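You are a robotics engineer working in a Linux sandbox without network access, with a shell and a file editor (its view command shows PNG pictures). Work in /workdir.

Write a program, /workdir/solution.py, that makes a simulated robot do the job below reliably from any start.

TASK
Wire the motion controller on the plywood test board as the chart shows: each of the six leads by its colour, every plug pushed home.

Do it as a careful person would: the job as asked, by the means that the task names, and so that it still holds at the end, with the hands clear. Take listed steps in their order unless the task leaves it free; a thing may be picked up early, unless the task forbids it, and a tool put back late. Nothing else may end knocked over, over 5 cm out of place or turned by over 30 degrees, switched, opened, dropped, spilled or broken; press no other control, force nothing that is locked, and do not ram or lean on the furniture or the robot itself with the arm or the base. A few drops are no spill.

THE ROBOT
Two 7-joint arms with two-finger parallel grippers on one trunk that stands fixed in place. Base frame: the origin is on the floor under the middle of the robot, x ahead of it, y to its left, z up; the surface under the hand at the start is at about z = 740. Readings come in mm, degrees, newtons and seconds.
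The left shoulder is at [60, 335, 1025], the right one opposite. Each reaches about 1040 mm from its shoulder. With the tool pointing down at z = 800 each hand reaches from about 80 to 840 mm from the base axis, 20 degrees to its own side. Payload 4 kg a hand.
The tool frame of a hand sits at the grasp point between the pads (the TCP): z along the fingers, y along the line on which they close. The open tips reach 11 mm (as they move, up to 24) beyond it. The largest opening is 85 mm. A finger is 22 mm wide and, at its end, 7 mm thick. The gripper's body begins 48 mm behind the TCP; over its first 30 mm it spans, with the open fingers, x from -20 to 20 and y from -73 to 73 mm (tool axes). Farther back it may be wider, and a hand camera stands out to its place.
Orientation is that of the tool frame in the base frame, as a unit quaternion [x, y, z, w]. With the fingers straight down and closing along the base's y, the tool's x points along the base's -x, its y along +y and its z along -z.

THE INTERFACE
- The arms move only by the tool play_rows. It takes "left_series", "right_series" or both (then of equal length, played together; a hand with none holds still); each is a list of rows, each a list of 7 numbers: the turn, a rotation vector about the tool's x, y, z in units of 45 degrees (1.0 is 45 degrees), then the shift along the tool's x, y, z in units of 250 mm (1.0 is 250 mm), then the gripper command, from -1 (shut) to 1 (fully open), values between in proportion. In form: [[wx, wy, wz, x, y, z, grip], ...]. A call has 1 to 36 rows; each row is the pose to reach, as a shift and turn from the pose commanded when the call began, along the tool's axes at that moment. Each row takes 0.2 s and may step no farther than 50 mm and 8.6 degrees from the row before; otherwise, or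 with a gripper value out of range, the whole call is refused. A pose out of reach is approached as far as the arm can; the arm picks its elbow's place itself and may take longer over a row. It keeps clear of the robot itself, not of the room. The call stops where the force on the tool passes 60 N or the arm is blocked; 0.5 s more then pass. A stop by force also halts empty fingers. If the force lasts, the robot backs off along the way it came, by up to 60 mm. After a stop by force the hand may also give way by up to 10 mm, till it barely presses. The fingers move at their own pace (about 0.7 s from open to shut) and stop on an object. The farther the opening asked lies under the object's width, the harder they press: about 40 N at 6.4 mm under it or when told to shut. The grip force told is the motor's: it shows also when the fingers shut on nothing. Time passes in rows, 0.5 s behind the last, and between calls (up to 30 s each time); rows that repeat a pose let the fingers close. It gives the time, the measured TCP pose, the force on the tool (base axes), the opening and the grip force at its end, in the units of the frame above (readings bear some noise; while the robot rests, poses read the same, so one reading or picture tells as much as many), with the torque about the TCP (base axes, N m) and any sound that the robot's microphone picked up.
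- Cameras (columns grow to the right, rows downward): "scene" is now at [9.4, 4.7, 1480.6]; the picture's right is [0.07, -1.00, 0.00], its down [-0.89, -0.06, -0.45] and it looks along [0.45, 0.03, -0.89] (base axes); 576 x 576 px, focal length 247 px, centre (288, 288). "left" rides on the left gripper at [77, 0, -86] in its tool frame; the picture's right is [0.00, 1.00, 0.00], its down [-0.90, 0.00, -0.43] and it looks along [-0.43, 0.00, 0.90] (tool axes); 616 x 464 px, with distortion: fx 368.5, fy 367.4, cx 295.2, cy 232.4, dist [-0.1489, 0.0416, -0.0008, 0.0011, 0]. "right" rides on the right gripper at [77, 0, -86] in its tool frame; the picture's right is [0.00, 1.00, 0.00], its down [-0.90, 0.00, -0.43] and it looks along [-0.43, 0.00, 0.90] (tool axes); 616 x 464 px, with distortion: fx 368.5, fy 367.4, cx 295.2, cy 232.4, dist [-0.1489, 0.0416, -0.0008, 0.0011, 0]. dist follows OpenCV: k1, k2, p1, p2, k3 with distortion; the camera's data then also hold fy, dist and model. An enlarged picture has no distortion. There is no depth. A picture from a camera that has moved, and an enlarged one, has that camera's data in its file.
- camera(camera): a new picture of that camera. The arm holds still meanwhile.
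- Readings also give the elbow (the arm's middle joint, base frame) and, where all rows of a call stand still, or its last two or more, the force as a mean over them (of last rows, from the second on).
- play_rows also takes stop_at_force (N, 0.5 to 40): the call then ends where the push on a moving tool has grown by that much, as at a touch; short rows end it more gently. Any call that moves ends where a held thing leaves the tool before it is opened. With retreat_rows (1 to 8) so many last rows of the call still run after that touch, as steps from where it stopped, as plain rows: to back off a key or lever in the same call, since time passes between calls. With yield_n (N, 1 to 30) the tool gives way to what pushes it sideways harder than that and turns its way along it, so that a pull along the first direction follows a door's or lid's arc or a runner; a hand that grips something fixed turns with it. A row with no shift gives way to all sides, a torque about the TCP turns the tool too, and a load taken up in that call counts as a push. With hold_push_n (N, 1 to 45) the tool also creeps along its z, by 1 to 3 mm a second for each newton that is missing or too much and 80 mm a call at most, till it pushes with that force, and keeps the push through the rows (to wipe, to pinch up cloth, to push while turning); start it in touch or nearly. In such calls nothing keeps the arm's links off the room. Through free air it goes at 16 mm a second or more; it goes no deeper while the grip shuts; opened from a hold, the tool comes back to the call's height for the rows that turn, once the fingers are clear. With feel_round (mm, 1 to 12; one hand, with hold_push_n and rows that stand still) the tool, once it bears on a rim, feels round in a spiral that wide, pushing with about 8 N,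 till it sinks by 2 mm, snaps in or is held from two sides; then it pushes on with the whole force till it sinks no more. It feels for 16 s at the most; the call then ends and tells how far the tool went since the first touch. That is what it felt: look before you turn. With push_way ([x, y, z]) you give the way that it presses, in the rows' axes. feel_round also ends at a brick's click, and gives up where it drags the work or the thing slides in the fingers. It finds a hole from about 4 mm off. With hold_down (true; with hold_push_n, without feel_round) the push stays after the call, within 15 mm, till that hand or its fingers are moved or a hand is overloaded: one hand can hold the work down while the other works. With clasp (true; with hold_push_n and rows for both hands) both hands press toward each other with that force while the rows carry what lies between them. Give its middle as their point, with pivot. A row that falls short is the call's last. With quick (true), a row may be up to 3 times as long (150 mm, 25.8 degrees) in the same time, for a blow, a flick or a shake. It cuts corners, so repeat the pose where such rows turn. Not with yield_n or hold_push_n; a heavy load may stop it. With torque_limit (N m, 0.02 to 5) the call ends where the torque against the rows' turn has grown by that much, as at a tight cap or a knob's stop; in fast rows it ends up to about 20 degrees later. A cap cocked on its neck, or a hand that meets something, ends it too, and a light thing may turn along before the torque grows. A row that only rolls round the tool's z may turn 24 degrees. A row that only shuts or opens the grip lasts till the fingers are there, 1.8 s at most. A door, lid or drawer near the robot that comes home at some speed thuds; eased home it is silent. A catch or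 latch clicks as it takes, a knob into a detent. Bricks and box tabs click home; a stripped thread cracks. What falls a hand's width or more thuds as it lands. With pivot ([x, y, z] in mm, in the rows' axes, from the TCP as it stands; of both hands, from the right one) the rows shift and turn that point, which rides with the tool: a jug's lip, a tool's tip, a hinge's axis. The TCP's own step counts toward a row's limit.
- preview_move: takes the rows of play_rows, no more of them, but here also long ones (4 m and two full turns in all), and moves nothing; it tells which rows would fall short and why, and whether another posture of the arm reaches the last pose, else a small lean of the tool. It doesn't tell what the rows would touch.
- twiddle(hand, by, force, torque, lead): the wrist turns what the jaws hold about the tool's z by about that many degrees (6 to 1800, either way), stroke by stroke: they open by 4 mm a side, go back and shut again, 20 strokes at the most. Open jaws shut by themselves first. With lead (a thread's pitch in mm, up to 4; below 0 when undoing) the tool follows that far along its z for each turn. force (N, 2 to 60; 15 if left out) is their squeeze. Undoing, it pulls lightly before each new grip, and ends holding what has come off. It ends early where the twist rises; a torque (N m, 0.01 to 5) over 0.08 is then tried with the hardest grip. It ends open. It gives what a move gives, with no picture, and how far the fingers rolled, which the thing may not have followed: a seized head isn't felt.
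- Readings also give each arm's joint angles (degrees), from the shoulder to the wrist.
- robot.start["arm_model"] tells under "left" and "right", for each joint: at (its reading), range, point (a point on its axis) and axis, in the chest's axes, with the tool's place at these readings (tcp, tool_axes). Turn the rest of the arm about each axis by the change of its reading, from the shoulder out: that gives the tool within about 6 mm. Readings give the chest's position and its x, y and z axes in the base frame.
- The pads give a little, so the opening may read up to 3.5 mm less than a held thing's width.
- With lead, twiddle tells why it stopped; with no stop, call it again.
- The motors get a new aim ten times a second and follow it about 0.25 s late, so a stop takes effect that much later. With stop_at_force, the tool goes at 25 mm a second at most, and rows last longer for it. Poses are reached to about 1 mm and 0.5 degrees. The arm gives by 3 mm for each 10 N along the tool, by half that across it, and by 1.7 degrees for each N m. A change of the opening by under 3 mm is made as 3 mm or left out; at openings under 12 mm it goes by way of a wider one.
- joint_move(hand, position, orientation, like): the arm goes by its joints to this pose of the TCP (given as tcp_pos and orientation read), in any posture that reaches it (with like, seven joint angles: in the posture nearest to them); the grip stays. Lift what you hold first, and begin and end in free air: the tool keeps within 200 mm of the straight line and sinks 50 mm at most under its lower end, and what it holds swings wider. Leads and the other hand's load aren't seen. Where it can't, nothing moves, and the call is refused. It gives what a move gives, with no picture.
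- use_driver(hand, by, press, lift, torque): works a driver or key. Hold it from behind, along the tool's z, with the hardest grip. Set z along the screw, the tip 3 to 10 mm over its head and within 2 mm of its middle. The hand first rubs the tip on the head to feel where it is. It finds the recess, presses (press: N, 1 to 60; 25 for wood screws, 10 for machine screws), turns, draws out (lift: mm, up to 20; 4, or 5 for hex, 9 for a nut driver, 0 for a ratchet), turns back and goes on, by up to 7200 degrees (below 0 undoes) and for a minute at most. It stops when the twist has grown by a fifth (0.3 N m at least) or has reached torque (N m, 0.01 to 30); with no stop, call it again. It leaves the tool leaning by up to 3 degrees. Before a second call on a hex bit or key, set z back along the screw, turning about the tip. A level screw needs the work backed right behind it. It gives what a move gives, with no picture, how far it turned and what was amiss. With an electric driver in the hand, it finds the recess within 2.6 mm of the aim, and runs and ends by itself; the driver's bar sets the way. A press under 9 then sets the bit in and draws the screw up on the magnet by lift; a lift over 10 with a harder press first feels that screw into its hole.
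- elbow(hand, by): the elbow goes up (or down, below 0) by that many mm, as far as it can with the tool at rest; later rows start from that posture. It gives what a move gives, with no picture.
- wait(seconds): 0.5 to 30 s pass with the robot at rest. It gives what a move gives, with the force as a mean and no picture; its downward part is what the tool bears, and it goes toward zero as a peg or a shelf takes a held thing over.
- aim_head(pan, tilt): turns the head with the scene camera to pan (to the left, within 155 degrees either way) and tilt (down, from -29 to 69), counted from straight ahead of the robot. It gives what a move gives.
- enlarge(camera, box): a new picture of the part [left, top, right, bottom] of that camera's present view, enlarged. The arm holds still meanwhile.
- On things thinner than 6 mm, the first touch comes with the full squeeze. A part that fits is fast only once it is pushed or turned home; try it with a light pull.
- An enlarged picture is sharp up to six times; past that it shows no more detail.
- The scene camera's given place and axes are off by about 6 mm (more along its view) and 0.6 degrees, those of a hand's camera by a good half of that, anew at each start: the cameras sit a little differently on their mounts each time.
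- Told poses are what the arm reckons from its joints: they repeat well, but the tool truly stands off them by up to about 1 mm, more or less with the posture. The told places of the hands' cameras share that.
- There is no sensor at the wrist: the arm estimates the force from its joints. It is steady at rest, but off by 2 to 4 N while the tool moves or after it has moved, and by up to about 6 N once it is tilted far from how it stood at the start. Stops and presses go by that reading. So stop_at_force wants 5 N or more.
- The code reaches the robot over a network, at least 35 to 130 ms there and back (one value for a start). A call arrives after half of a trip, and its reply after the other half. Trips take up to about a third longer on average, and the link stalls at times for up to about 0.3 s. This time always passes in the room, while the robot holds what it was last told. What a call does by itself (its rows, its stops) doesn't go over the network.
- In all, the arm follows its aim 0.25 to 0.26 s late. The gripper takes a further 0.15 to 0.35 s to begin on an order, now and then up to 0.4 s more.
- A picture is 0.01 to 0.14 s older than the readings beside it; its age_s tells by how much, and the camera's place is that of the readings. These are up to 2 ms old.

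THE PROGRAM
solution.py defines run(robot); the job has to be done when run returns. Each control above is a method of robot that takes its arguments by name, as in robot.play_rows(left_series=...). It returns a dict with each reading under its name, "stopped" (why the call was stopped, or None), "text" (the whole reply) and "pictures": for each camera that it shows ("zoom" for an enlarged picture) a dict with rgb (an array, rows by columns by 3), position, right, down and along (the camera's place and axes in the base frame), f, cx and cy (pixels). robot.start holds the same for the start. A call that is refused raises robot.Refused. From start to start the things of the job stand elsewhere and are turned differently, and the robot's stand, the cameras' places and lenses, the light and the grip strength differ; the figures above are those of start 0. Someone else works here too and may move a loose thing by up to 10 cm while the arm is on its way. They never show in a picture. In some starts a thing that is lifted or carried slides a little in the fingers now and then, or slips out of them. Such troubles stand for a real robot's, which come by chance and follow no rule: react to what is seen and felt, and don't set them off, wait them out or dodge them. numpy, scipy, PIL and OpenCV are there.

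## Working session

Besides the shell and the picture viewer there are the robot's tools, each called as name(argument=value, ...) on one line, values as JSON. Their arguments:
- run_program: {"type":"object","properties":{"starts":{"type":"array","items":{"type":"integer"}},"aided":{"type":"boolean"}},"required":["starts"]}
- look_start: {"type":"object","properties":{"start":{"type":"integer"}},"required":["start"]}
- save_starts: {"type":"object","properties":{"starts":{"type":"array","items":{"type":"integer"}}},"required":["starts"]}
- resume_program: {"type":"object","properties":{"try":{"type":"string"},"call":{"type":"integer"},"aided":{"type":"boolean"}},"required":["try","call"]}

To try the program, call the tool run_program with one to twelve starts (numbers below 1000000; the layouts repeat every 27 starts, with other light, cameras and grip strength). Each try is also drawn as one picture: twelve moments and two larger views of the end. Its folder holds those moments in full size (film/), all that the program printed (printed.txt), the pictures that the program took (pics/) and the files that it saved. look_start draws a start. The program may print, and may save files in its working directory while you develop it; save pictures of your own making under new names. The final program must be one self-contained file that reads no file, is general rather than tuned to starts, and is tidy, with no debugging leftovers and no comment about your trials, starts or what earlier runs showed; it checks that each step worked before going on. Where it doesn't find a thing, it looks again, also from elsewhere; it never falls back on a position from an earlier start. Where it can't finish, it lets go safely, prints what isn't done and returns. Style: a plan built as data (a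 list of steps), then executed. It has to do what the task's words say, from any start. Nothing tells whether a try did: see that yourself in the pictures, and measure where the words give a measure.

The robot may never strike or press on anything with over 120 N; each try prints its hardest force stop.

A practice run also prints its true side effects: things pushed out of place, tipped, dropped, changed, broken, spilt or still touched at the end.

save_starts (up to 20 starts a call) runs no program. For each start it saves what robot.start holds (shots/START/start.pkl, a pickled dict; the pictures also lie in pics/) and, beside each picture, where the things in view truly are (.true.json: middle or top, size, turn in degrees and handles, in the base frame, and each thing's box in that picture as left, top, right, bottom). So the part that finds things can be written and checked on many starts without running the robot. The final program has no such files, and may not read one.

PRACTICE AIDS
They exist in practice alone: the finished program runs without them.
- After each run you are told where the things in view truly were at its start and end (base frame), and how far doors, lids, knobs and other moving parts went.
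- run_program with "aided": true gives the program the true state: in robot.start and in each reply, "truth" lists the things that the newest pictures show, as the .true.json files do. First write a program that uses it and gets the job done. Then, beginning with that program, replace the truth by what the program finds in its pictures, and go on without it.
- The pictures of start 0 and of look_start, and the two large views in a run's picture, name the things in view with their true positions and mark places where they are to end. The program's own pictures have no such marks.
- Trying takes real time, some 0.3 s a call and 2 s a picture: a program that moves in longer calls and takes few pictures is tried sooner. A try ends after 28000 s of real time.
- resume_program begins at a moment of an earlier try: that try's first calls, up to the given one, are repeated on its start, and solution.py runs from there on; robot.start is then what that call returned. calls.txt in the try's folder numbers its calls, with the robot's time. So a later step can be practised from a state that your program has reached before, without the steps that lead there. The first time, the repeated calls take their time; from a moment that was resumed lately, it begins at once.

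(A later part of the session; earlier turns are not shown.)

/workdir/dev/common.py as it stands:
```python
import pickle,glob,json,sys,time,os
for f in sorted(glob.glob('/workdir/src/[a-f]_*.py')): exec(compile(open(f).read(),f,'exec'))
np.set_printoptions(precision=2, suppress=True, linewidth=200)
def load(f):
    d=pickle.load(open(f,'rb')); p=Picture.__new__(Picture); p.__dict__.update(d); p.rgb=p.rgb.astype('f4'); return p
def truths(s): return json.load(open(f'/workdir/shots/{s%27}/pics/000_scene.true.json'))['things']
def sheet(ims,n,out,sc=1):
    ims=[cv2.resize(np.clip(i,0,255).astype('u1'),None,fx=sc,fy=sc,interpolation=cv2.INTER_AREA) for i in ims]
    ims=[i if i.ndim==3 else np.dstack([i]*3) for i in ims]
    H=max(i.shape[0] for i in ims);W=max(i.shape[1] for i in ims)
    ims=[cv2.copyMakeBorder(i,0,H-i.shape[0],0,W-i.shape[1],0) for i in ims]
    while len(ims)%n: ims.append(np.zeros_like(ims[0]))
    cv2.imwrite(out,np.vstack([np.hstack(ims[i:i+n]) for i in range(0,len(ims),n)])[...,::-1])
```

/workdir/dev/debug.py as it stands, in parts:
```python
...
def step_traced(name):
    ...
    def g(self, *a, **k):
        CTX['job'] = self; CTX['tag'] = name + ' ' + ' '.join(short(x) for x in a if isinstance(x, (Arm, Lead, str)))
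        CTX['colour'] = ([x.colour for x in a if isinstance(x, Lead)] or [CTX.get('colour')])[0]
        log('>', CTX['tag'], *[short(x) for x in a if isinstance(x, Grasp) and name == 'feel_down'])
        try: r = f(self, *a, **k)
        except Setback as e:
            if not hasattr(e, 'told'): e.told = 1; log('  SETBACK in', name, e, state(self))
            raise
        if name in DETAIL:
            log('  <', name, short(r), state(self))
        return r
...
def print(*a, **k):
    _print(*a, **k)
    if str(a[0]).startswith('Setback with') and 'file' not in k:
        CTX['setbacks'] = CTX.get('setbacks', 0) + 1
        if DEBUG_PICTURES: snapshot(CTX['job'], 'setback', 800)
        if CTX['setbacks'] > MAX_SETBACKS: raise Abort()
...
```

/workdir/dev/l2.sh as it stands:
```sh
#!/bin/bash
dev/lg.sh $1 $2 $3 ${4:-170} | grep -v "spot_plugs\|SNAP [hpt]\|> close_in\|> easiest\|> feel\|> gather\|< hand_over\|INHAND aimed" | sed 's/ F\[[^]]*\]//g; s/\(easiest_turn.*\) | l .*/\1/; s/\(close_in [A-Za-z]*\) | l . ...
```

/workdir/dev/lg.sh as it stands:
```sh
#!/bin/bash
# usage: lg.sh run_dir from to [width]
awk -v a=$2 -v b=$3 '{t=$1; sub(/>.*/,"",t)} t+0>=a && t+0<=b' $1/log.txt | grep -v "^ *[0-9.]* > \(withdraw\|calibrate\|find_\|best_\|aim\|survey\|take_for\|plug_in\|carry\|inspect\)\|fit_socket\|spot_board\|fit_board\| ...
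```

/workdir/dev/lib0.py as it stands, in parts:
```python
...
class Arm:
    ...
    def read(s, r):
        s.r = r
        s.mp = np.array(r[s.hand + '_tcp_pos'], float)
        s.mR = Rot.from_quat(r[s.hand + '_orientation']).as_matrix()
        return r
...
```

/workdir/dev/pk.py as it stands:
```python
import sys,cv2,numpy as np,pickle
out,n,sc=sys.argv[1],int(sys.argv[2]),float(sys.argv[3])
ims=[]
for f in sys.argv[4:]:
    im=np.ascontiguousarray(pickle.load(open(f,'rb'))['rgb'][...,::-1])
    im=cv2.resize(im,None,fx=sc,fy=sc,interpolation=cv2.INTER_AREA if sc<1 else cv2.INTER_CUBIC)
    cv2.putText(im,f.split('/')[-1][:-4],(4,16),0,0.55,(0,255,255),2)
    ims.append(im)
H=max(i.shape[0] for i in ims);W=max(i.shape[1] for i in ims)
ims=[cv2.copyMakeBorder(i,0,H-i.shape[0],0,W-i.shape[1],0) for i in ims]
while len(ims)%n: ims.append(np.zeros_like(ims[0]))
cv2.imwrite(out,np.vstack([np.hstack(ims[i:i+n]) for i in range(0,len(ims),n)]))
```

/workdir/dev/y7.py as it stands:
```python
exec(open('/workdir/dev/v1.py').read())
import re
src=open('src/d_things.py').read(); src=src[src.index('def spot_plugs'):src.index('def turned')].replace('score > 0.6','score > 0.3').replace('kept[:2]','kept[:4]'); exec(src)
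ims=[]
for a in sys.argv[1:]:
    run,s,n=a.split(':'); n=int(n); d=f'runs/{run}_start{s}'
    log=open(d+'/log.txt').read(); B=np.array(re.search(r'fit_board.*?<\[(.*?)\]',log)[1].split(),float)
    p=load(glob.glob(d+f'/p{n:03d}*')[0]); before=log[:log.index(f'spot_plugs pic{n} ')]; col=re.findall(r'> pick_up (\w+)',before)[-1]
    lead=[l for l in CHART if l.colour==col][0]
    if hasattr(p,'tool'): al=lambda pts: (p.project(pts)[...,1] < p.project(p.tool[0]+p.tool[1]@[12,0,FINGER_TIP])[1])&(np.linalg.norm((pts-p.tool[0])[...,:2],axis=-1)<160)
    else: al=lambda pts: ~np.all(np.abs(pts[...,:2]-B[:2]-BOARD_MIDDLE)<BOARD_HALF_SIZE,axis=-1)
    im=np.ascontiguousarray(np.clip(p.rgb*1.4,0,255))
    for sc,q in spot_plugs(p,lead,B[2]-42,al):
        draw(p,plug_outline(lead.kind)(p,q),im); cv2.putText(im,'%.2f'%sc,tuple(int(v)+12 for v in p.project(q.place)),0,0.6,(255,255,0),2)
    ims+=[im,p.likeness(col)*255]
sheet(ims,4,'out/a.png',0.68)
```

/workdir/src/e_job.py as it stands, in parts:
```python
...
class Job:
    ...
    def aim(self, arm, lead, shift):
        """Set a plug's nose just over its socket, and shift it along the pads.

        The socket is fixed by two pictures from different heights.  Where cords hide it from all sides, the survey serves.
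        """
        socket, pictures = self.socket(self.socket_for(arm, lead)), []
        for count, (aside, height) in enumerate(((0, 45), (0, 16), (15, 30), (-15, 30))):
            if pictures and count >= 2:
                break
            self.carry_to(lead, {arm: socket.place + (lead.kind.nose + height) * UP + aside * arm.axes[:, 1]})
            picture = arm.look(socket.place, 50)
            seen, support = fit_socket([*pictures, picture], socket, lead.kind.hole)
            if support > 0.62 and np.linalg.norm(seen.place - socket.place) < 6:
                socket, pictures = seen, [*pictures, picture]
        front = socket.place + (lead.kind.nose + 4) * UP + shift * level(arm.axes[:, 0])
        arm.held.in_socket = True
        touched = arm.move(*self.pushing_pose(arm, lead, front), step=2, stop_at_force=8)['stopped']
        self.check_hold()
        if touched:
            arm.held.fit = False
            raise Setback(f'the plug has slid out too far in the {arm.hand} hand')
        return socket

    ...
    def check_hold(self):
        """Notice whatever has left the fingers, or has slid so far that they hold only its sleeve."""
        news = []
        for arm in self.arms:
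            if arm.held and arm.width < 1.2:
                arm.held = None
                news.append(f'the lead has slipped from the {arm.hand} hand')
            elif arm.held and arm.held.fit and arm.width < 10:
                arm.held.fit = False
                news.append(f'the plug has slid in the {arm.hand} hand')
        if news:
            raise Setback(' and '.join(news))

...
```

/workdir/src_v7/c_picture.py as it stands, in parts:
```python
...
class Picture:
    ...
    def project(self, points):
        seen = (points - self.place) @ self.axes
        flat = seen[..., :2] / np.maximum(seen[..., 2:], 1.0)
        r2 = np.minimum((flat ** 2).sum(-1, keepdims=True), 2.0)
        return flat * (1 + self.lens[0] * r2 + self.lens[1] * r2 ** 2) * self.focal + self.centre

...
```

View /tmp/a.png

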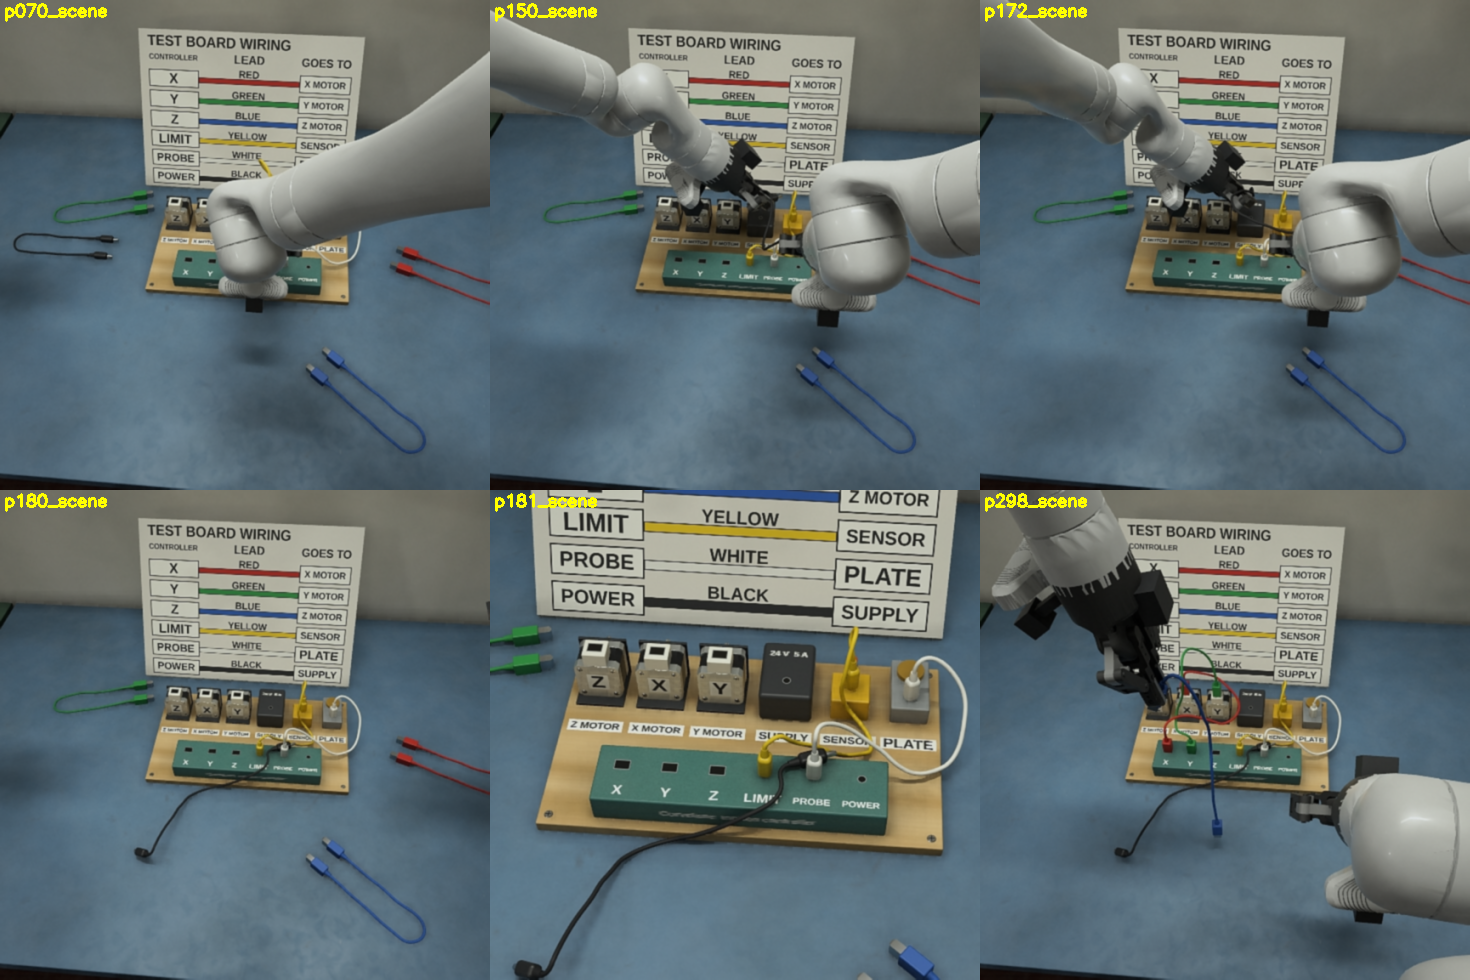

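```bash
cd /workdir && python3 dev/y7.py 023:21:183 023:21:184 && python3 - <<'E'
exec(open('/workdir/dev/common.py').read())
p=load(glob.glob('runs/023_start21/p183*')[0]); q=load(glob.glob('runs/023_start21/p181*')[0])
a=cv2.imread('out/a.png')[...,::-1]
ims=[]
for p in (p,q):
    c=np.array([385,245,746.]); u,v=np.round(p.project(c)).astype(int); print(u,v)
    ims.append(cv2.resize(p.rgb[max(0,v-60):v+60,max(0,u-60):u+60]*1.5,None,fx=3.2,fy=3.2,interpolation=cv2.INTER_CUBIC))
sheet(ims,4,'/tmp/b.png'); b=cv2.imread('/tmp/b.png')[...,::-1]
sheet([a,b],1,'out/a.png')
E
grep -n "black lead\|black plug" runs/023_start21/printed.txt | head -5; grep "INHAND" runs/023_start21/log.txt | cut -c1-170 | head -30
```

```text
-235 449
21 536
3:Setback with the black lead from POWER to SUPPLY: test drop.
4:Setback with the black lead from POWER to SUPPLY: the black plug does not go into SUPPLY.
5:Setback with the black lead from POWER to SUPPLY: test drop.
6:Setback with the black lead from POWER to SUPPLY: the black plug does not hang so that it can be taken.
7:Setback with the black lead from POWER to SUPPLY: the black lead is not to be seen.
 114.5     INHAND taken left white pic16 w 12.0 true centre off (plug axes) [ 1.2  0.7 -1.2] lean 35 yaw -79.0 tilt 3
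 171.7     INHAND taken right white pic26 w 13.2 true centre off (plug axes) [-2.1 -0.3  1.1] lean 35 yaw 97.0 tilt 2
 193.6     INHAND aimed left white pic29 w 12.0 true centre off (plug axes) [ 1.1 -0.3 -1.8] lean 35 yaw -60.0 tilt 1
 216.7     INHAND aimed right white pic32 w 12.9 true centre off (plug axes) [-2.1  0.   2.2] lean 35 yaw 90.0 tilt 0
 294.2     INHAND taken right yellow pic48 w 13.2 true centre off (plug axes) [-0.1 -0.1  1. ] lean 35 yaw -104.0 tilt 3
 345.8     INHAND taken left yellow pic57 w 12.0 true centre off (plug axes) [-0.   0.7 -0.9] lean 35 yaw 94.0 tilt 1
 367.0     INHAND aimed left yellow pic60 w 12.0 true centre off (plug axes) [-0.6  0.2 -2.3] lean 35 yaw 119.0 tilt 1
 391.8     INHAND aimed right yellow pic63 w 13.2 true centre off (plug axes) [-4.4 -0.8  8.5] lean 35 yaw -92.0 tilt 8
 421.5     INHAND aimed right yellow pic66 w 12.9 true centre off (plug axes) [-8.4 -0.8  6.4] lean 35 yaw -91.0 tilt 28
 462.7     INHAND aimed right yellow pic69 w 12.9 true centre off (plug axes) [-12.9  -0.8  -3.8] lean 35 yaw -91.0 tilt 66
 520.0     INHAND taken left yellow pic71 w 12.0 true centre off (plug axes) [ 1.5  0.7 -1.3] lean 35 yaw 120.0 tilt 1
 609.3     INHAND taken right yellow pic86 w 12.0 true centre off (plug axes) [-1.9 -0.1 -1.3] lean 35 yaw -59.0 tilt 62
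 744.6     INHAND taken left yellow pic110 w 13.2 true centre off (plug axes) [ 0.1  0.6 -1.4] lean 37 yaw 123.0 tilt 37
 776.5     INHAND aimed left yellow pic113 w 13.2 true centre off (plug axes) [-1.  -0.1 -1.8] lean 37 yaw -151.0 tilt 2
 814.8     INHAND aimed right yellow pic116 w 12.0 true centre off (plug axes) [-2.2 -0.5 -1.7] lean 35 yaw 180.0 tilt 1
1427.3     INHAND taken right green pic230 w 14.7 true centre off (plug axes) [ 0.2 -0.2 -0.5] lean 35 yaw -104.0 tilt 3
1462.7     INHAND taken left green pic238 w 14.1 true centre off (plug axes) [-0.2  0.9 -0.6] lean 35 yaw 88.0 tilt 3
1483.3     INHAND aimed left green pic241 w 14.1 true centre off (plug axes) [ 0.2  0.2 -0.9] lean 35 yaw 90.0 tilt 0
1506.9     INHAND aimed right green pic244 w 14.7 true centre off (plug axes) [-0.6  0.1 -0.1] lean 35 yaw -90.0 tilt 1
1589.9     INHAND taken left red pic263 w 14.1 true centre off (plug axes) [-0.6  0.6 -2. ] lean 35 yaw -79.0 tilt 3
1638.4     INHAND taken right red pic271 w 14.7 true centre off (plug axes) [-0.5  0.2 -1.9] lean 35 yaw 98.0 tilt 2
1658.5     INHAND aimed left red pic274 w 14.1 true centre off (plug axes) [-0.2  0.5 -2.8] lean 35 yaw -90.0 tilt 0
1682.2     INHAND aimed right red pic277 w 15.3 true centre off (plug axes) [-0.3  0.  -1.8] lean 35 yaw 89.0 tilt 0
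1762.7     INHAND taken left blue pic296 w 14.1 true centre off (plug axes) [ 1.   0.5 -1.5] lean 35 yaw -78.0 tilt 3
1828.5     INHAND taken right blue pic305 w 14.7 true centre off (plug axes) [-0.3 -0.1  0.2] lean 35 yaw 97.0 tilt 2
1848.8     INHAND aimed left blue pic308 w 14.1 true centre off (plug axes) [ 1.2  0.3 -2. ] lean 35 yaw -90.0 tilt 1
1871.0     INHAND aimed right blue pic311 w 14.7 true centre off (plug axes) [ 0.  -0.1  0.2] lean 35 yaw 90.0 tilt 1
```

View /workdir/out/a.png

```text
read_image /workdir/out/a.png failed: ret.returncode=1, ret.stderr=b'convert: the picture is 5132x784 pixels; each side may be at most 4096\n'
```

```bash
cd /workdir && python3 dev/y7.py 023:21:181 023:21:183 023:21:184 && python3 - <<'E'
exec(open('/workdir/dev/common.py').read())
p=load(glob.glob('runs/023_start21/p183*')[0])
print(p.project(np.array([385,245,746.])))
E
```

```text
Traceback (most recent call last):
  File "/workdir/dev/y7.py", line 8, in <module>
    p=load(glob.glob(d+f'/p{n:03d}*')[0]); before=log[:log.index(f'spot_plugs pic{n} ')]; col=re.findall(r'> pick_up (\w+)',before)[-1]
                                                       ~~~~~~~~~^^^^^^^^^^^^^^^^^^^^^^^
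ValueError: substring not found
```

View /workdir/out/a.png

```text
read_image /workdir/out/a.png failed: ret.returncode=1, ret.stderr=b'convert: the picture is 5132x784 pixels; each side may be at most 4096\n'
```

```bash
cd /workdir && grep -n "spot_plugs pic18[0-9]" runs/023_start21/log.txt | cut -c1-150; python3 dev/y7.py 023:21:182 023:21:184 023:21:185 023:21:188
```

```text
366:1336.2     spot_plugs pic182 -> [[0.63354677 <[369.5 234.8 745.2] z[29. 50.  0.] x[-50.  29.   0.]>]]
367:1336.2     spot_plugs pic183 -> []
368:1336.2     spot_plugs pic184 -> [[0.6158289 <[369.5 234.8 745.2] z[29. 50.  0.] x[-50.  29.   0.]>]]
369:1336.2     spot_plugs pic185 -> [[0.60969794 <[369.5 234.8 745.2] z[29. 50.  0.] x[-50.  29.   0.]>]]
370:1336.2     spot_plugs pic186 -> []
371:1336.2     spot_plugs pic187 -> []
372:1336.2     spot_plugs pic188 -> [[0.63818884 <[ 979.4 -141.6  745.2] z[ 6. 57.  0.] x[-57.   6.   0.]>]]
```

View /workdir/out/a.png

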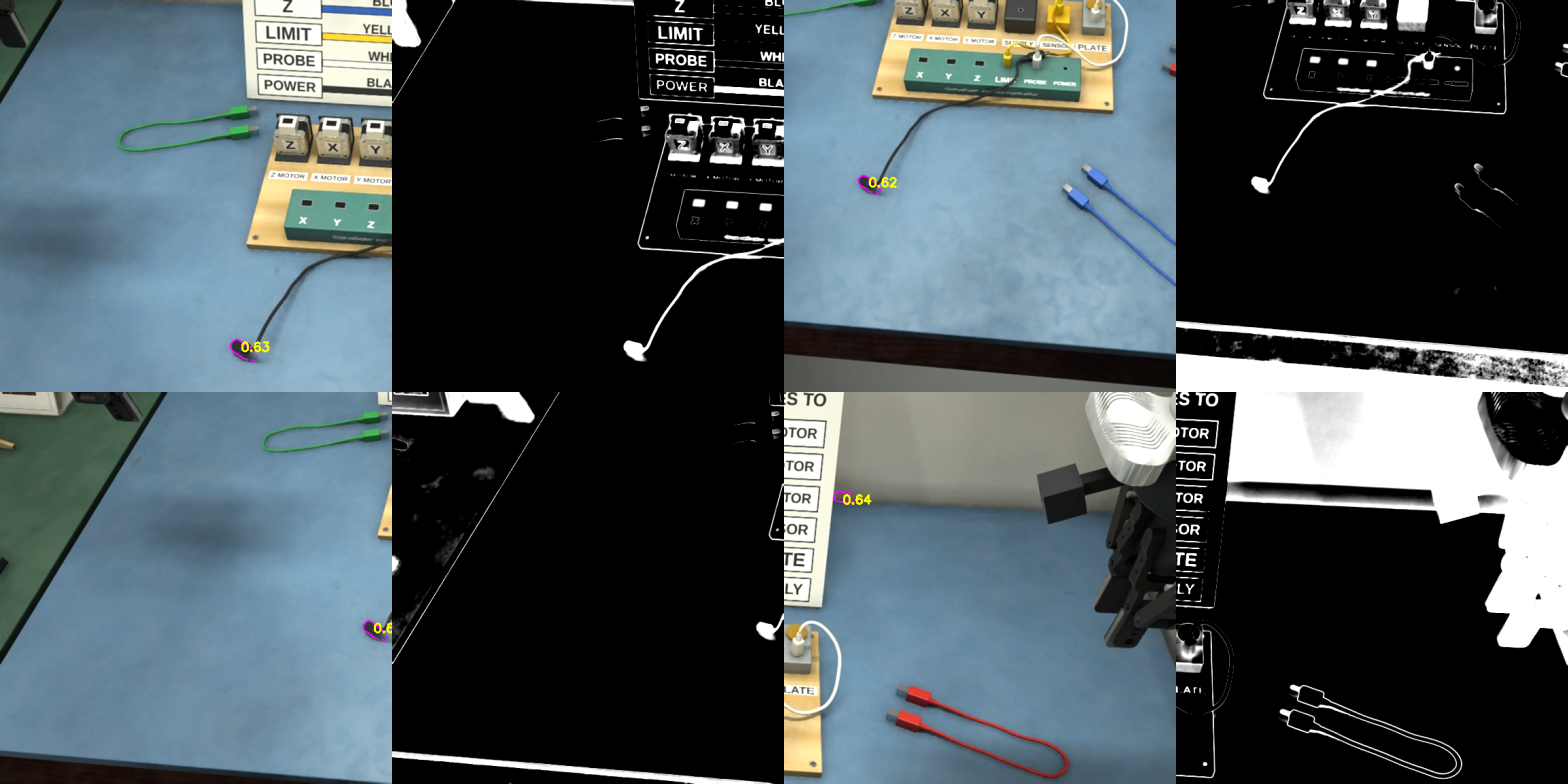

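```bash
cd /workdir && R=runs/023_start16; ls $R | grep -v pkl; grep -n "green" $R/log.txt | grep -i "aim\|plug_in\|SETBACK" | cut -c1-190; grep -n "snap\|pop" $R/log.txt | cut -c1-170 | tail -14; python3 - <<'E'
exec(open('/workdir/dev/common.py').read())
last=None
for f in sorted(glob.glob('runs/023_start16/p[0-9]*.pkl')):
    d=pickle.load(open(f,'rb')); g=sorted([(tuple(t['centre']),t.get('tilt')) for t in d['truth'] if t['name']=='green plug' and t['centre'][2]<835 and t['centre'][2]>780 and t['centre'][0]>590])
    if g and g!=last: print(f[-14:],d['tag'][:28],g)
    if g: last=g
E
```

```text
calls.txt
film
film.png
log.txt
pics
printed.txt
solution.py
228: 681.4 > plug_in green left
229: 681.4 > aim left green
232: 688.1     INHAND aimed left green pic125 w 13.9 true centre off (plug axes) [-0.9  0.2 -3.2] lean 38 yaw 89.0 tilt 0
237: 703.6 > plug_in green right
238: 703.6 > aim right green
241: 710.7     INHAND aimed right green pic128 w 14.9 true centre off (plug axes) [ 2.6 -0.1 -1.9] lean 35 yaw -90.0 tilt 0
58: 185.1       ! play_rows {'hold_push_n': 20.0, 'pivot': [6.45, 0.0, 32.0]} ['heard: snap']
68: 213.0       ! play_rows {'hold_push_n': 20.0, 'feel_round': 5} ['the right tool went since the first touch: [-2.6, -0.9, -14.2]', 'heard: snap', 'stopped in row 3 (ri
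121: 376.8       ! play_rows {'hold_push_n': 20.0, 'feel_round': 5} ['the left tool went since the first touch: [-0.3, 1.0, -9.9]', 'heard: snap', 'stopped in row 3 (left
131: 411.1       ! play_rows {'hold_push_n': 20.0, 'pivot': [6.45, 0.0, 32.0]} ['heard: snap']
177: 538.6       ! play_rows {'hold_push_n': 20.0, 'feel_round': 5} ['the left tool went since the first touch: [-0.4, 0.6, -7.3]', 'heard: snap', 'stopped in row 3 (left
185: 560.4       ! play_rows {'hold_push_n': 20.0, 'feel_round': 5} ['the right tool went since the first touch: [-0.7, 0.0, -7.3]', 'heard: snap', 'stopped in row 3 (rig
233: 691.9       ! play_rows {'hold_push_n': 20.0, 'feel_round': 5} ['the left tool went since the first touch: [0.2, 0.5, -9.2]', 'heard: snap', 'stopped in row 3 (left 
242: 714.4       ! play_rows {'hold_push_n': 20.0, 'feel_round': 5} ['the right tool went since the first touch: [0.0, -0.6, -12.7]', 'heard: snap', 'stopped in row 3 (ri
323:1018.3       ! play_rows {'hold_push_n': 20.0, 'feel_round': 5} ['the left tool went since the first touch: [-0.1, 0.8, -8.7]', 'heard: snap', 'stopped in row 3 (left
332:1041.2       ! play_rows {'hold_push_n': 20.0, 'feel_round': 5} ['the right tool went since the first touch: [-0.9, 0.1, -9.8]', 'heard: snap', 'stopped in row 3 (rig
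420:1370.5       ! play_rows {'hold_push_n': 20.0, 'feel_round': 5} ['the left tool went since the first touch: [0.3, 0.5, -9.2]', 'heard: snap', 'stopped in row 3 (left 
429:1391.3       ! play_rows {'hold_push_n': 20.0, 'feel_round': 5} ['the right tool went since the first touch: [-0.8, 0.2, -10.0]', 'heard: snap', 'stopped in row 3 (ri
p126_right.pkl aim right green [((720.0, 155.0, 823.0), 1)]
p127_right.pkl aim right green [((608.0, 189.0, 824.0), 0), ((720.0, 155.0, 823.0), 1)]
p128_right.pkl aim right green [((608.0, 189.0, 812.0), 0), ((720.0, 155.0, 823.0), 1)]
p129_right.pkl inspect green [((610.0, 188.0, 793.0), 1), ((720.0, 155.0, 823.0), 1)]
/p160_left.pkl withdraw left [((610.0, 186.0, 796.0), 6), ((719.0, 154.0, 825.0), 5)]
p254_right.pkl aim right blue [((610.0, 186.0, 796.0), 6), ((719.0, 154.0, 825.0), 4)]
```

```bash
cd /workdir && R=runs/023_start16; dev/l2.sh $R 715 900 170; ls $R/p15[5-9]* $R/p16[0-2]*; grep "SNAP" $R/log.txt | tail -12
```

```text
 725.4 > pick_up red
 734.9 < feel_down 2.50
 743.6 > take_low right left red
 782.1 spot_hanging [142, 143] q 0.89 d [-5.7 -3.4 -4.2] tilt [-4.6 1.4] 5 yaw 101 ERR [-0.9 0.6 -3.2] yaw -81.0 tilt 4
 786.0 fit_plug [144, 145] q 0.98 d [-0.2 -0.2 0.1] tilt [-3.2 2.1] 4 yaw 99 ERR [-0.9 0.1 -3.1] yaw -81.0 tilt 4
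 790.9 INHAND taken left red pic147 w 13.9 [-0.5 0. -2.6] lean 35 yaw -81.0 tilt 4
 790.9 < close_in True
 790.9 > hand_over right left
 804.3 > take_low left right red
 826.2 spot_hanging [150, 151] q 0.98 d [-2.9 3.9 -4. ] tilt [1.6 0.3] 2 yaw 100 ERR [-1.3 0.8 0. ] yaw 100.0 tilt 2
 830.1 fit_plug [152, 153] q 0.94 d [ 0.6 0. -1.2] tilt [1.7 0.8] 2 yaw -169 ERR [-0.6 0.8 -1.2] yaw 100.0 tilt 2
 834.7 INHAND taken right red pic155 w 14.9 [ 1. -0.1 -1. ] lean 35 yaw 100.0 tilt 1
 834.7 < close_in True
 847.3 TEST DROP left [720. 227. 899.]
 850.8 SNAP setback pic156
 863.7 > pick_up red
 863.7 > take_low right left red
 878.2 spot_hanging [158, 159] q 0.00 d [ -89.5 -104.4 -82. ] tilt [-75. -15.] 76 yaw -180 ERR [-232. -109. -143.2] yaw -172.0 tilt 33
 878.2 > take_high right left red
runs/023_start16/p155_right.pkl
runs/023_start16/p156_scene.pkl
runs/023_start16/p157_left.pkl
runs/023_start16/p158_left.pkl
runs/023_start16/p159_left.pkl
runs/023_start16/p160_left.pkl
runs/023_start16/p161_left.pkl
runs/023_start16/p162_left.pkl
 332.9     SNAP handed pic57
 424.3     SNAP parked pic73
 494.0     SNAP handed pic85
 571.3     SNAP parked pic101
 649.0     SNAP handed pic115
 725.4     SNAP parked pic131
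 804.3     SNAP handed pic148
 850.8     SNAP setback pic156
1051.9     SNAP parked pic192
1165.1     SNAP handed pic216
1209.0     SNAP setback pic224
1407.8     SNAP parked pic268
```

```bash
cd /workdir && R=runs/023_start16; python3 dev/pk.py /tmp/a.png 3 0.85 $R/p131* $R/p156* $R/p158* $R/p160* $R/p192* $R/p268*; dev/l2.sh $R 878 1010 150
```

```text
 878.2 spot_hanging [158, 159] q 0.00 d [ -89.5 -104.4 -82. ] tilt [-75. -15.] 76 yaw -180 ERR [-232. -109. -143.2] yaw -172.0 tilt 33
 878.2 > take_high right left red
 933.6 spot_hanging [169, 170, 171] q 1.00 d [ 11.5 -10. -30.4] tilt [-5. 9.7] 11 yaw -151 ERR [-0.8 -0. -4.6] yaw -149.0 tilt 10
 941.7 fit_plug [172, 173, 174] q 0.99 d [0.1 0. 0.3] tilt [-4.4 9.6] 11 yaw -150 ERR [-0.7 -0.1 -4.2] yaw -149.0 tilt 10
 941.7 < easiest_turn [<[ 441.5 -129.9 839.2] z[-10. -4. -56.]> 60.97]
 965.8 spot_hanging [176, 177, 178] q 0.99 d [-1.7 0.3 0.7] tilt [-9.8 0.3] 10 yaw 94 ERR [-0.6 0.1 -3.5] yaw -88.0 tilt 10
 974.1 fit_plug [179, 180, 181] q 0.83 d [-0.1 -0.7 -0.1] tilt [-9.9 0.8] 10 yaw 92 ERR [-0.6 -0.5 -3.6] yaw -88.0 tilt 10
 974.1 < easiest_turn [<[ 428.2 -120.4 869.9] z[ -1. -10. -56.]> 0]
 981.3 INHAND taken left red pic183 w 13.9 [-0.2 -0.3 -5.3] lean 35 yaw -88.0 tilt 10
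 981.3 < close_in True
```

View /tmp/a.png

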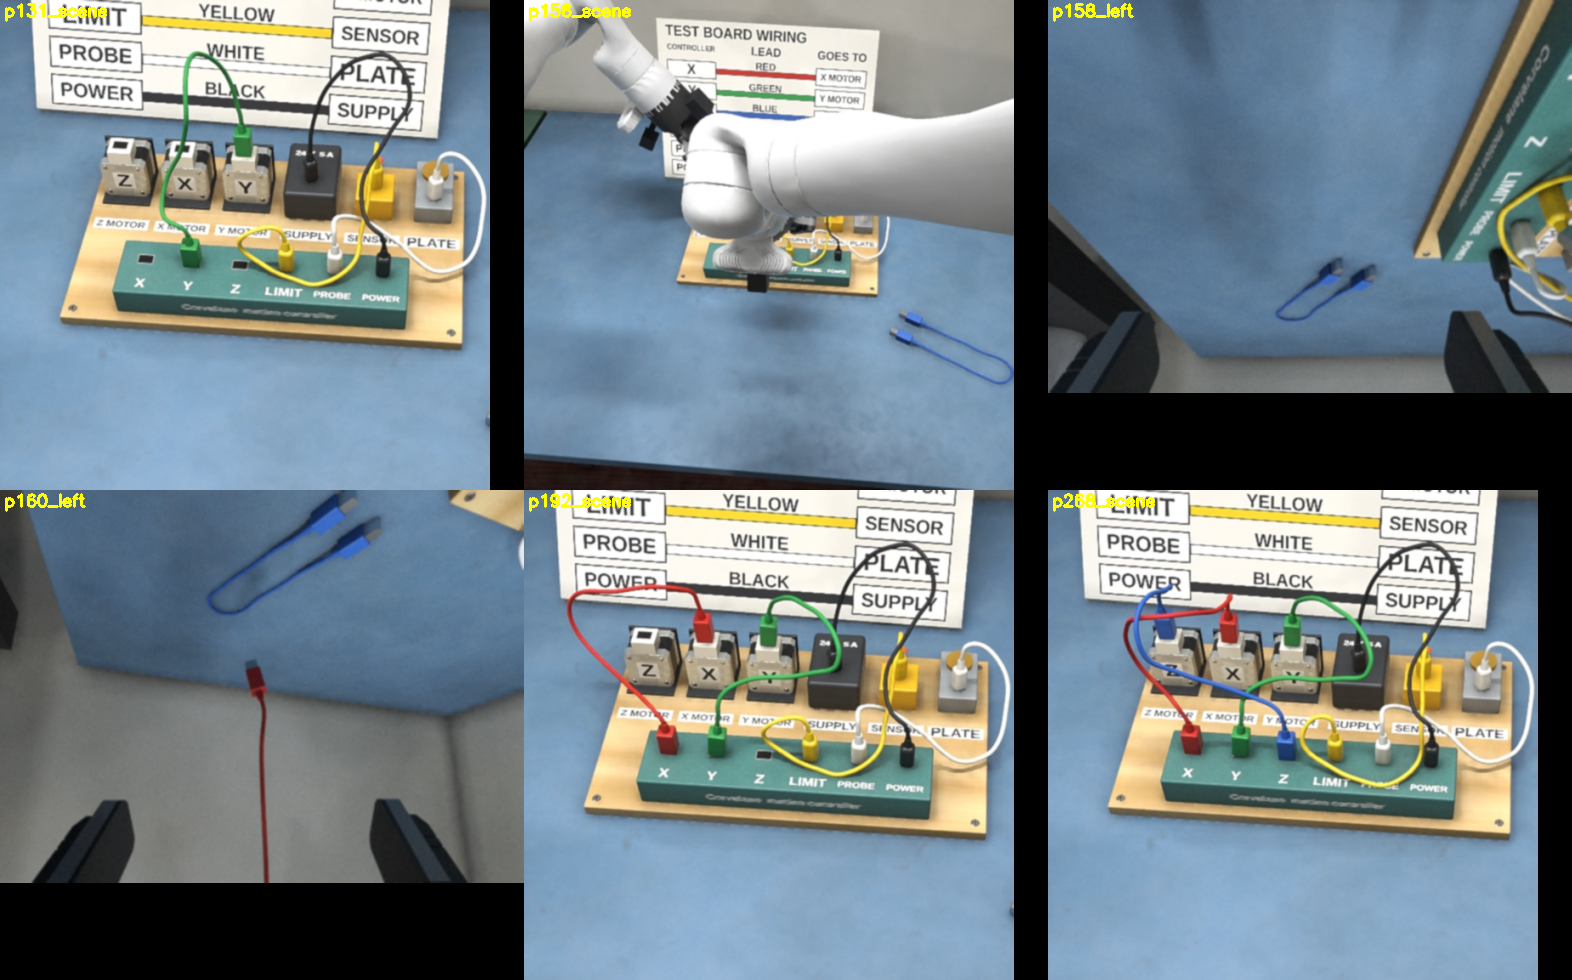

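```bash
cd /workdir && R=runs/023_start16; awk '$1>=845 && $1<=900' $R/log.txt | cut -c1-260 | head -30; grep -h "pop" runs/02*/log.txt | cut -c1-140 | head -8; python3 - <<'E'
exec(open('/workdir/dev/common.py').read())
# final state of all seated plugs in the last runs
import collections
nom={'red':(793,823),'green':(793,823),'blue':(793,823),'white':(793,785),'yellow':(793,791)}
for d in sorted(glob.glob('runs/02[0-3]_*'))+sorted(glob.glob('runs/018_*')):
    fs=sorted(glob.glob(d+'/p[0-9]*.pkl')); st={}
    for f in fs[-30:]:
        for t in pickle.load(open(f,'rb'))['truth']:
            if t['name'].endswith(' plug'): st[(t['name'].split()[0],round(t['centre'][0]/50),round(t['centre'][1]/20))]=t
    T=pickle.load(open(fs[-1],'rb'))['truth']
    odd=[(t['name'],t['centre'],t.get('tilt')) for t in T if t['name'].endswith(' plug') and t['name'].split()[0] in nom and (min(abs(t['centre'][2]-z) for z in nom[t['name'].split()[0]])>0.5 or (t.get('tilt') or 0)>2)]
    print(d[5:],len([t for t in T if t['name'].endswith(' plug')]),odd)
E
```

```text
 847.3   TEST DROP left [720. 227. 899.]
 850.8     SNAP setback pic156
 850.8 > gather red
 850.8 > withdraw left
 863.7 > pick_up red
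 863.7   < pick_up None | l [480 420 1060] w30.1 F[0 0 2] q[-18 17 -8 84 2 80 -80] | r [460 113 1125] w15.2 F[1 0 2] q[40 40 -25 37 17 99 125]
 863.7 > take_low right left red
 877.0     moved px 0 pic158
 878.2     spot_hanging [158, 159] q 0.00 d [ -89.5 -104.4  -82. ] tilt [-75. -15.] 76 yaw -180 ERR [-232.  -109.  -143.2] yaw -172.0 tilt 33
 878.2 > take_high right left red
 878.2 > withdraw left
 275.3       ! play_rows {} ['heard: pop']
 582.5       ! play_rows {} ['heard: pop']
 974.6       ! play_rows {} ['heard: pop']
 680.2       ! play_rows {} ['heard: pop']
 745.9       ! play_rows {} ['heard: pop']
1057.5       ! play_rows {} ['heard: pop']
 523.4       ! play_rows {} ['heard: pop']
 863.5       ! play_rows {} ['heard: pop']
020_start10 10 []
020_start11 10 []
020_start14 10 [('white plug', [386.0, -115.0, 748.0], 97), ('white plug', [425.0, -242.0, 976.0], 76)]
020_start15 10 [('yellow plug', [610.0, 104.0, 792.0], 0)]
020_start20 10 []
020_start22 9 []
020_start24 9 []
020_start25 10 []
020_start26 10 [('blue plug', [492.0, 113.0, 755.0], 65), ('blue plug', [499.0, 77.0, 980.0], 1)]
020_start9 10 []
021_start10 10 [('blue plug', [399.0, -308.0, 996.0], 15), ('blue plug', [506.0, -214.0, 1086.0], 60)]
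021_start14 10 [('red plug', [586.0, -258.0, 747.0], 90), ('red plug', [625.0, -265.0, 747.0], 90), ('green plug', [719.0, 289.0, 747.0], 90), ('green plug', [758.0, 282.0, 747.0], 90), ('blue plug', [430.0, -200.0, 747.0], 90), ('blue plug', [470.0, -204.0, 747.0], 90), ('yellow plug', [560.0, 4.0, 794.0], 1)]
021_start26 10 [('red plug', [588.0, -209.0, 747.0], 90), ('red plug', [628.0, -200.0, 747.0], 90), ('green plug', [672.0, 312.0, 747.0], 90), ('green plug', [711.0, 319.0, 747.0], 90), ('blue plug', [390.0, -200.0, 747.0], 90), ('blue plug', [428.0, -212.0, 747.0], 90), ('yellow plug', [430.0, -115.0, 957.0], 18), ('yellow plug', [410.0, 171.0, 955.0], 37)]
021_start9 10 [('red plug', [652.0, -113.0, 747.0], 90), ('red plug', [688.0, -105.0, 747.0], 90), ('green plug', [476.0, -302.0, 1025.0], 23), ('green plug', [517.0, -220.0, 1043.0], 20), ('blue plug', [433.0, -56.0, 747.0], 90), ('blue plug', [471.0, -70.0, 747.0], 90), ('white plug', [467.0, -298.0, 747.0], 90), ('white plug', [395.0, -95.0, 750.0], 94)]
022_start10 10 []
022_start14 10 [('blue plug', [561.0, 46.0, 794.0], 2)]
022_start26 10 [('green plug', [561.0, 88.0, 794.0], 2)]
022_start9 10 []
023_start16 9 [('red plug', [719.0, 212.0, 824.0], 3), ('green plug', [719.0, 154.0, 825.0], 4), ('green plug', [610.0, 186.0, 796.0], 6)]
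023_start17 10 [('green plug', [720.0, 54.0, 825.0], 3)]
023_start18 10 []
023_start21 10 []
023_start23 10 [('blue plug', [560.0, 146.0, 794.0], 1)]
023_start31 10 []
023_start32 10 [('blue plug', [670.0, 222.0, 823.0], 3)]
023_start34 10 [('yellow plug', [560.0, 4.0, 794.0], 0)]
023_start40 9 []
023_start46 10 [('yellow plug', [498.0, 191.0, 746.0], 90), ('yellow plug', [536.0, 203.0, 746.0], 90)]
018_start13 10 [('green plug', [610.0, 188.0, 794.0], 0)]
018_start19 10 [('red plug', [559.0, 80.0, 794.0], 2)]
018_start20 10 [('red plug', [596.0, -209.0, 747.0], 90), ('red plug', [638.0, -214.0, 747.0], 90), ('green plug', [724.0, 296.0, 747.0], 90), ('green plug', [748.0, 311.0, 747.0], 90), ('blue plug', [476.0, -230.0, 747.0], 90), ('blue plug', [507.0, -201.0, 747.0], 90)]
018_start22 8 [('red plug', [676.0, -109.0, 747.0], 90), ('red plug', [696.0, -106.0, 747.0], 90), ('blue plug', [478.0, -19.0, 747.0], 90), ('blue plug', [518.0, -25.0, 747.0], 90)]
018_start4 9 []
018_start5 10 []
018_start6 10 []
018_start7 10 []
018_start8 10 []
018_start9 10 [('red plug', [653.0, -113.0, 747.0], 90), ('red plug', [688.0, -105.0, 747.0], 90), ('green plug', [714.0, 397.0, 748.0], 86), ('green plug', [729.0, 408.0, 747.0], 90), ('blue plug', [433.0, -55.0, 747.0], 90), ('blue plug', [471.0, -70.0, 747.0], 90)]
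```

```bash
cd /workdir && grep -H "SETBACK" runs/01[4-9]*/log.txt runs/02*/log.txt | grep -i "slipped\|slid\|left the tool" | sed 's/runs.//; s/.log.txt//; s/SETBACK in//; s/ F\[[^]]*\]//g; s/ q\[[^]]*\]//g; s/the lead has//; s/the plug has//; s/ the / /g' | cut -c1-140 | awk '{$2=""; print}' | cut -c1-130; ls -d runs/01[4-9]* runs/02* | wc -l
```

```text
014_start3:  hand_over stopped in row 2 (right hand): held thing left tool; commanded pose is now measured one
014_start3:  give_up stopped in row 2 (right hand): held thing left tool; commanded pose is now measured one
014_start3:  recover slipped from right hand
017_start19:  carry_to_station stopped in row 11 (left hand): held thing left tool; commanded pose is now measured one | l [459 18
017_start19:  gather slipped from left hand | l [459 18 929] w0.0 | r [344 -74 1040] w12.8
017_start22:  carry_to_station stopped in row 12 (right hand): held thing left tool; commanded pose is now measured one | l [543 1
017_start4:  carry_to_station stopped in row 12 (right hand): held thing left tool; commanded pose is now measured one | l [494 18
017_start4:  gather slipped from right hand | l [494 186 1000] w12.0 | r [312 74 1001] w0.0
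017_start5:  carry_to_station stopped in row 5 (right hand): held thing left tool; commanded pose is now measured one | l [504 143
017_start5:  gather slipped from right hand | l [504 143 1004] w11.9 | r [309 16 991] w0.0
017_start7:  hand_over stopped in row 7 (left hand): held thing left tool; commanded pose is now measured one | l [408 150 856] w0
017_start7:  gather slipped from left hand | l [408 150 856] w0.0 | r [410 -97 1103] w15.3
018_start13:  gather slipped from right hand | l [692 170 995] w14.0 | r [506 54 1000] w0.0
018_start19:  carry_to_station stopped in row 10 (right hand): held thing left tool; commanded pose is now measured one | l [494 3
018_start19:  gather slipped from right hand | l [494 36 997] w12.0 | r [314 -75 998] w0.0
018_start19:  carry_to_station stopped in row 6 (left hand): held thing left tool; commanded pose is now measured one | l [417 50 
018_start19:  gather slipped from left hand | l [417 50 853] w0.0 | r [410 -103 1074] w13.2
018_start8:  carry_to_station stopped in row 10 (right hand): held thing left tool; commanded pose is now measured one | l [494 13
018_start8:  gather slipped from right hand | l [494 138 998] w12.0 | r [315 24 999] w0.0
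020_start11:  hand_over stopped in row 8 (left hand): held thing left tool; commanded pose is now measured one | l [412 154 816] w
020_start14:1222.2  stopped in row 10 (left hand): held thing left tool; commanded pose is now measured one | l [497 92 9
020_start22:1214.4  stopped in row 8 (left hand): held thing left tool; commanded pose is now measured one | l [539 198 9
020_start24:  carry_to_station stopped in row 6 (left hand): held thing left tool; commanded pose is now measured one | l [466 117
020_start26:2192.1  stopped in row 9 (right hand): held thing left tool; commanded pose is now measured one | l [499 88 9
021_start10:  hand_over stopped in row 19 (left hand): held thing left tool; commanded pose is now measured one | l [411 234 1095]
021_start10:1790.2  stopped in row 20 (left hand): held thing left tool; commanded pose is now measured one | l [432 230
021_start14:  hand_over stopped in row 10 (left hand): held thing left tool; commanded pose is now measured one | l [414 138 1090]
021_start26:  hand_over stopped in row 18 (left hand): held thing left tool; commanded pose is now measured one | l [411 136 1098]
021_start26:  carry_to_station stopped in row 10 (right hand): held thing left tool; commanded pose is now measured one | l [495 8
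021_start9:  hand_over stopped in row 5 (left hand): held thing left tool; commanded pose is now measured one | l [412 290 980] w0
021_start9:1092.5  stopped in row 15 (left hand): held thing left tool; commanded pose is now measured one | l [421 221 1110] w0
022_start10:  aim slid out too far in right hand | l [480 420 1060] w29.6 | r [548 103 842] w11.9
022_start14:  take_high stopped in row 12 (left hand): held thing left tool; commanded pose is now measured one | l [408 -17 977] 
022_start26:  hand_over stopped in row 8 (right hand): held thing left tool; commanded pose is now measured one | l [411 86 1103] 
023_start18:  carry_to_station stopped in row 6 (right hand): held thing left tool; commanded pose is now measured one | l [515 16
023_start18:  carry_to_station stopped in row 8 (left hand): held thing left tool; commanded pose is now measured one | l [537 154
023_start31:  carry_to_station stopped in row 9 (left hand): held thing left tool; commanded pose is now measured one | l [422 216
023_start40:1436.8  stopped in row 8 (left hand): held thing left tool; commanded pose is now measured one | l [462 153 818] w0.
023_start46:  carry_to_station slid in right hand | l [426 78 1062] w12.0 | r [418 -122 873] w1.9
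62
```

```bash
cd /workdir && cat > dev/q3.py <<'E'
exec(open('/workdir/dev/common.py').read())
d,col=sys.argv[1:3]; last={}
for f in sorted(glob.glob(f'runs/{d}/p[0-9]*.pkl')):
    p=pickle.load(open(f,'rb'))
    for t in p['truth']:
        if t['name']==col+' plug' and 780<t['centre'][2]<830 and t['centre'][0]>540:
            k=round(t['centre'][0]/100); v=(tuple(t['centre']),t.get('tilt'))
            if last.get(k)!=v: print(os.path.basename(f),p['tag'][:28],v)
            last[k]=v
E
python3 dev/q3.py 023_start17 green | tail -8; grep "TEST\|SETBACK" runs/023_start17/log.txt | cut -c1-120; grep SNAP runs/023_start17/log.txt | tail -8
```

```text
p161_right.pkl aim right green ((719.0, 54.0, 825.0), 3)
p162_right.pkl aim right green ((610.0, 89.0, 822.0), 0)
p163_right.pkl aim right green ((610.0, 89.0, 811.0), 0)
p164_right.pkl inspect green ((610.0, 88.0, 793.0), 1)
p225_right.pkl aim right blue ((720.0, 54.0, 825.0), 3)
 252.6   TEST DROP left [ 459.   90. 1145.]
 255.7   SETBACK in take_low test drop | l [458 90 1145] w0.0 F[0 0 0] q[24 22 -11 62 4 97 -124] | r [480 -290 1060] w85
 358.9   TEST DROP right [ 531. -167.  940.]
 796.6   TEST DROP left [ 459.  336. 1170.]
 799.7   SETBACK in pick_up test drop | l [459 336 1170] w0.0 F[0 2 0] q[-39 20 -59 69 17 100 111] | r [480 -290 1060] w
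 799.7     SNAP setback pic133
 808.6     SNAP parked pic134
 884.5     SNAP handed pic150
 973.4     SNAP parked pic166
1043.3     SNAP handed pic181
1131.8     SNAP parked pic197
1209.1     SNAP handed pic214
1301.6     SNAP parked pic240
```

```bash
cd /workdir && awk '$1>=915 && $1<=965' runs/023_start17/log.txt | cut -c1-330 | grep -v "moved px\|fit_socket\|spot_h\|fit_plug" | tail -16; python3 dev/q3.py 023_start17 green | head -5; grep -h "heard: snap" runs/023_start17/log.txt | head -1 | cut -c1-400
```

```text
 917.8 > plug_in green left
 917.8 > aim left green
 924.8     INHAND aimed left green pic160 w 14.0 true centre off (plug axes) [ 0.9  0.1 -3.3] lean 35 yaw 90.0 tilt 0
 928.6       ! play_rows {'hold_push_n': 20.0, 'feel_round': 5} ['the left tool went since the first touch: [0.1, 0.8, -6.9]', 'stopped in row 3 (left hand): it sank and bears again, or is held from two sides; the commanded pose is now the measured one']
 936.2       ! play_rows {'hold_push_n': 20.0, 'pivot': [6.45, 0.0, 32.0]} ['heard: snap']
 938.3       ! play_rows {'hold_push_n': 2} []
 941.6   < plug_in None | l [721 141 936] w30.0 F[-3 3 -1] q[-9 60 -29 45 -12 75 -92] | r [534 -45 940] w14.8 F[-1 -1 -1] q[27 27 -24 107 64 40 86]
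 941.6 > carry_to_controller green
 941.6 > withdraw left
 950.4 > plug_in green right
 950.4 > aim right green
 957.7     INHAND aimed right green pic163 w 14.8 true centre off (plug axes) [ 0.7  0.4 -0.5] lean 35 yaw -90.0 tilt 0
 961.7       ! play_rows {'hold_push_n': 20.0, 'feel_round': 5} ['the right tool went since the first touch: [-1.0, 0.1, -9.9]', 'heard: snap', 'stopped in row 3 (right hand): it sank and bears again, or is held from two sides; the commanded pose is now the measured one']
 965.0   < plug_in None | l [480 420 1060] w30.0 F[-1 3 0] q[-20 17 -11 84 3 80 -81] | r [525 89 907] w30.0 F[-1 -1 0] q[44 41 -21 90 65 50 78]
 965.0 > inspect green
p161_right.pkl aim right green ((719.0, 54.0, 825.0), 3)
p162_right.pkl aim right green ((610.0, 89.0, 822.0), 0)
p163_right.pkl aim right green ((610.0, 89.0, 811.0), 0)
p164_right.pkl inspect green ((610.0, 88.0, 793.0), 1)
p225_right.pkl aim right blue ((720.0, 54.0, 825.0), 3)
 178.9       ! play_rows {'hold_push_n': 20.0, 'pivot': [6.45, 0.0, 32.0]} ['heard: snap']
```

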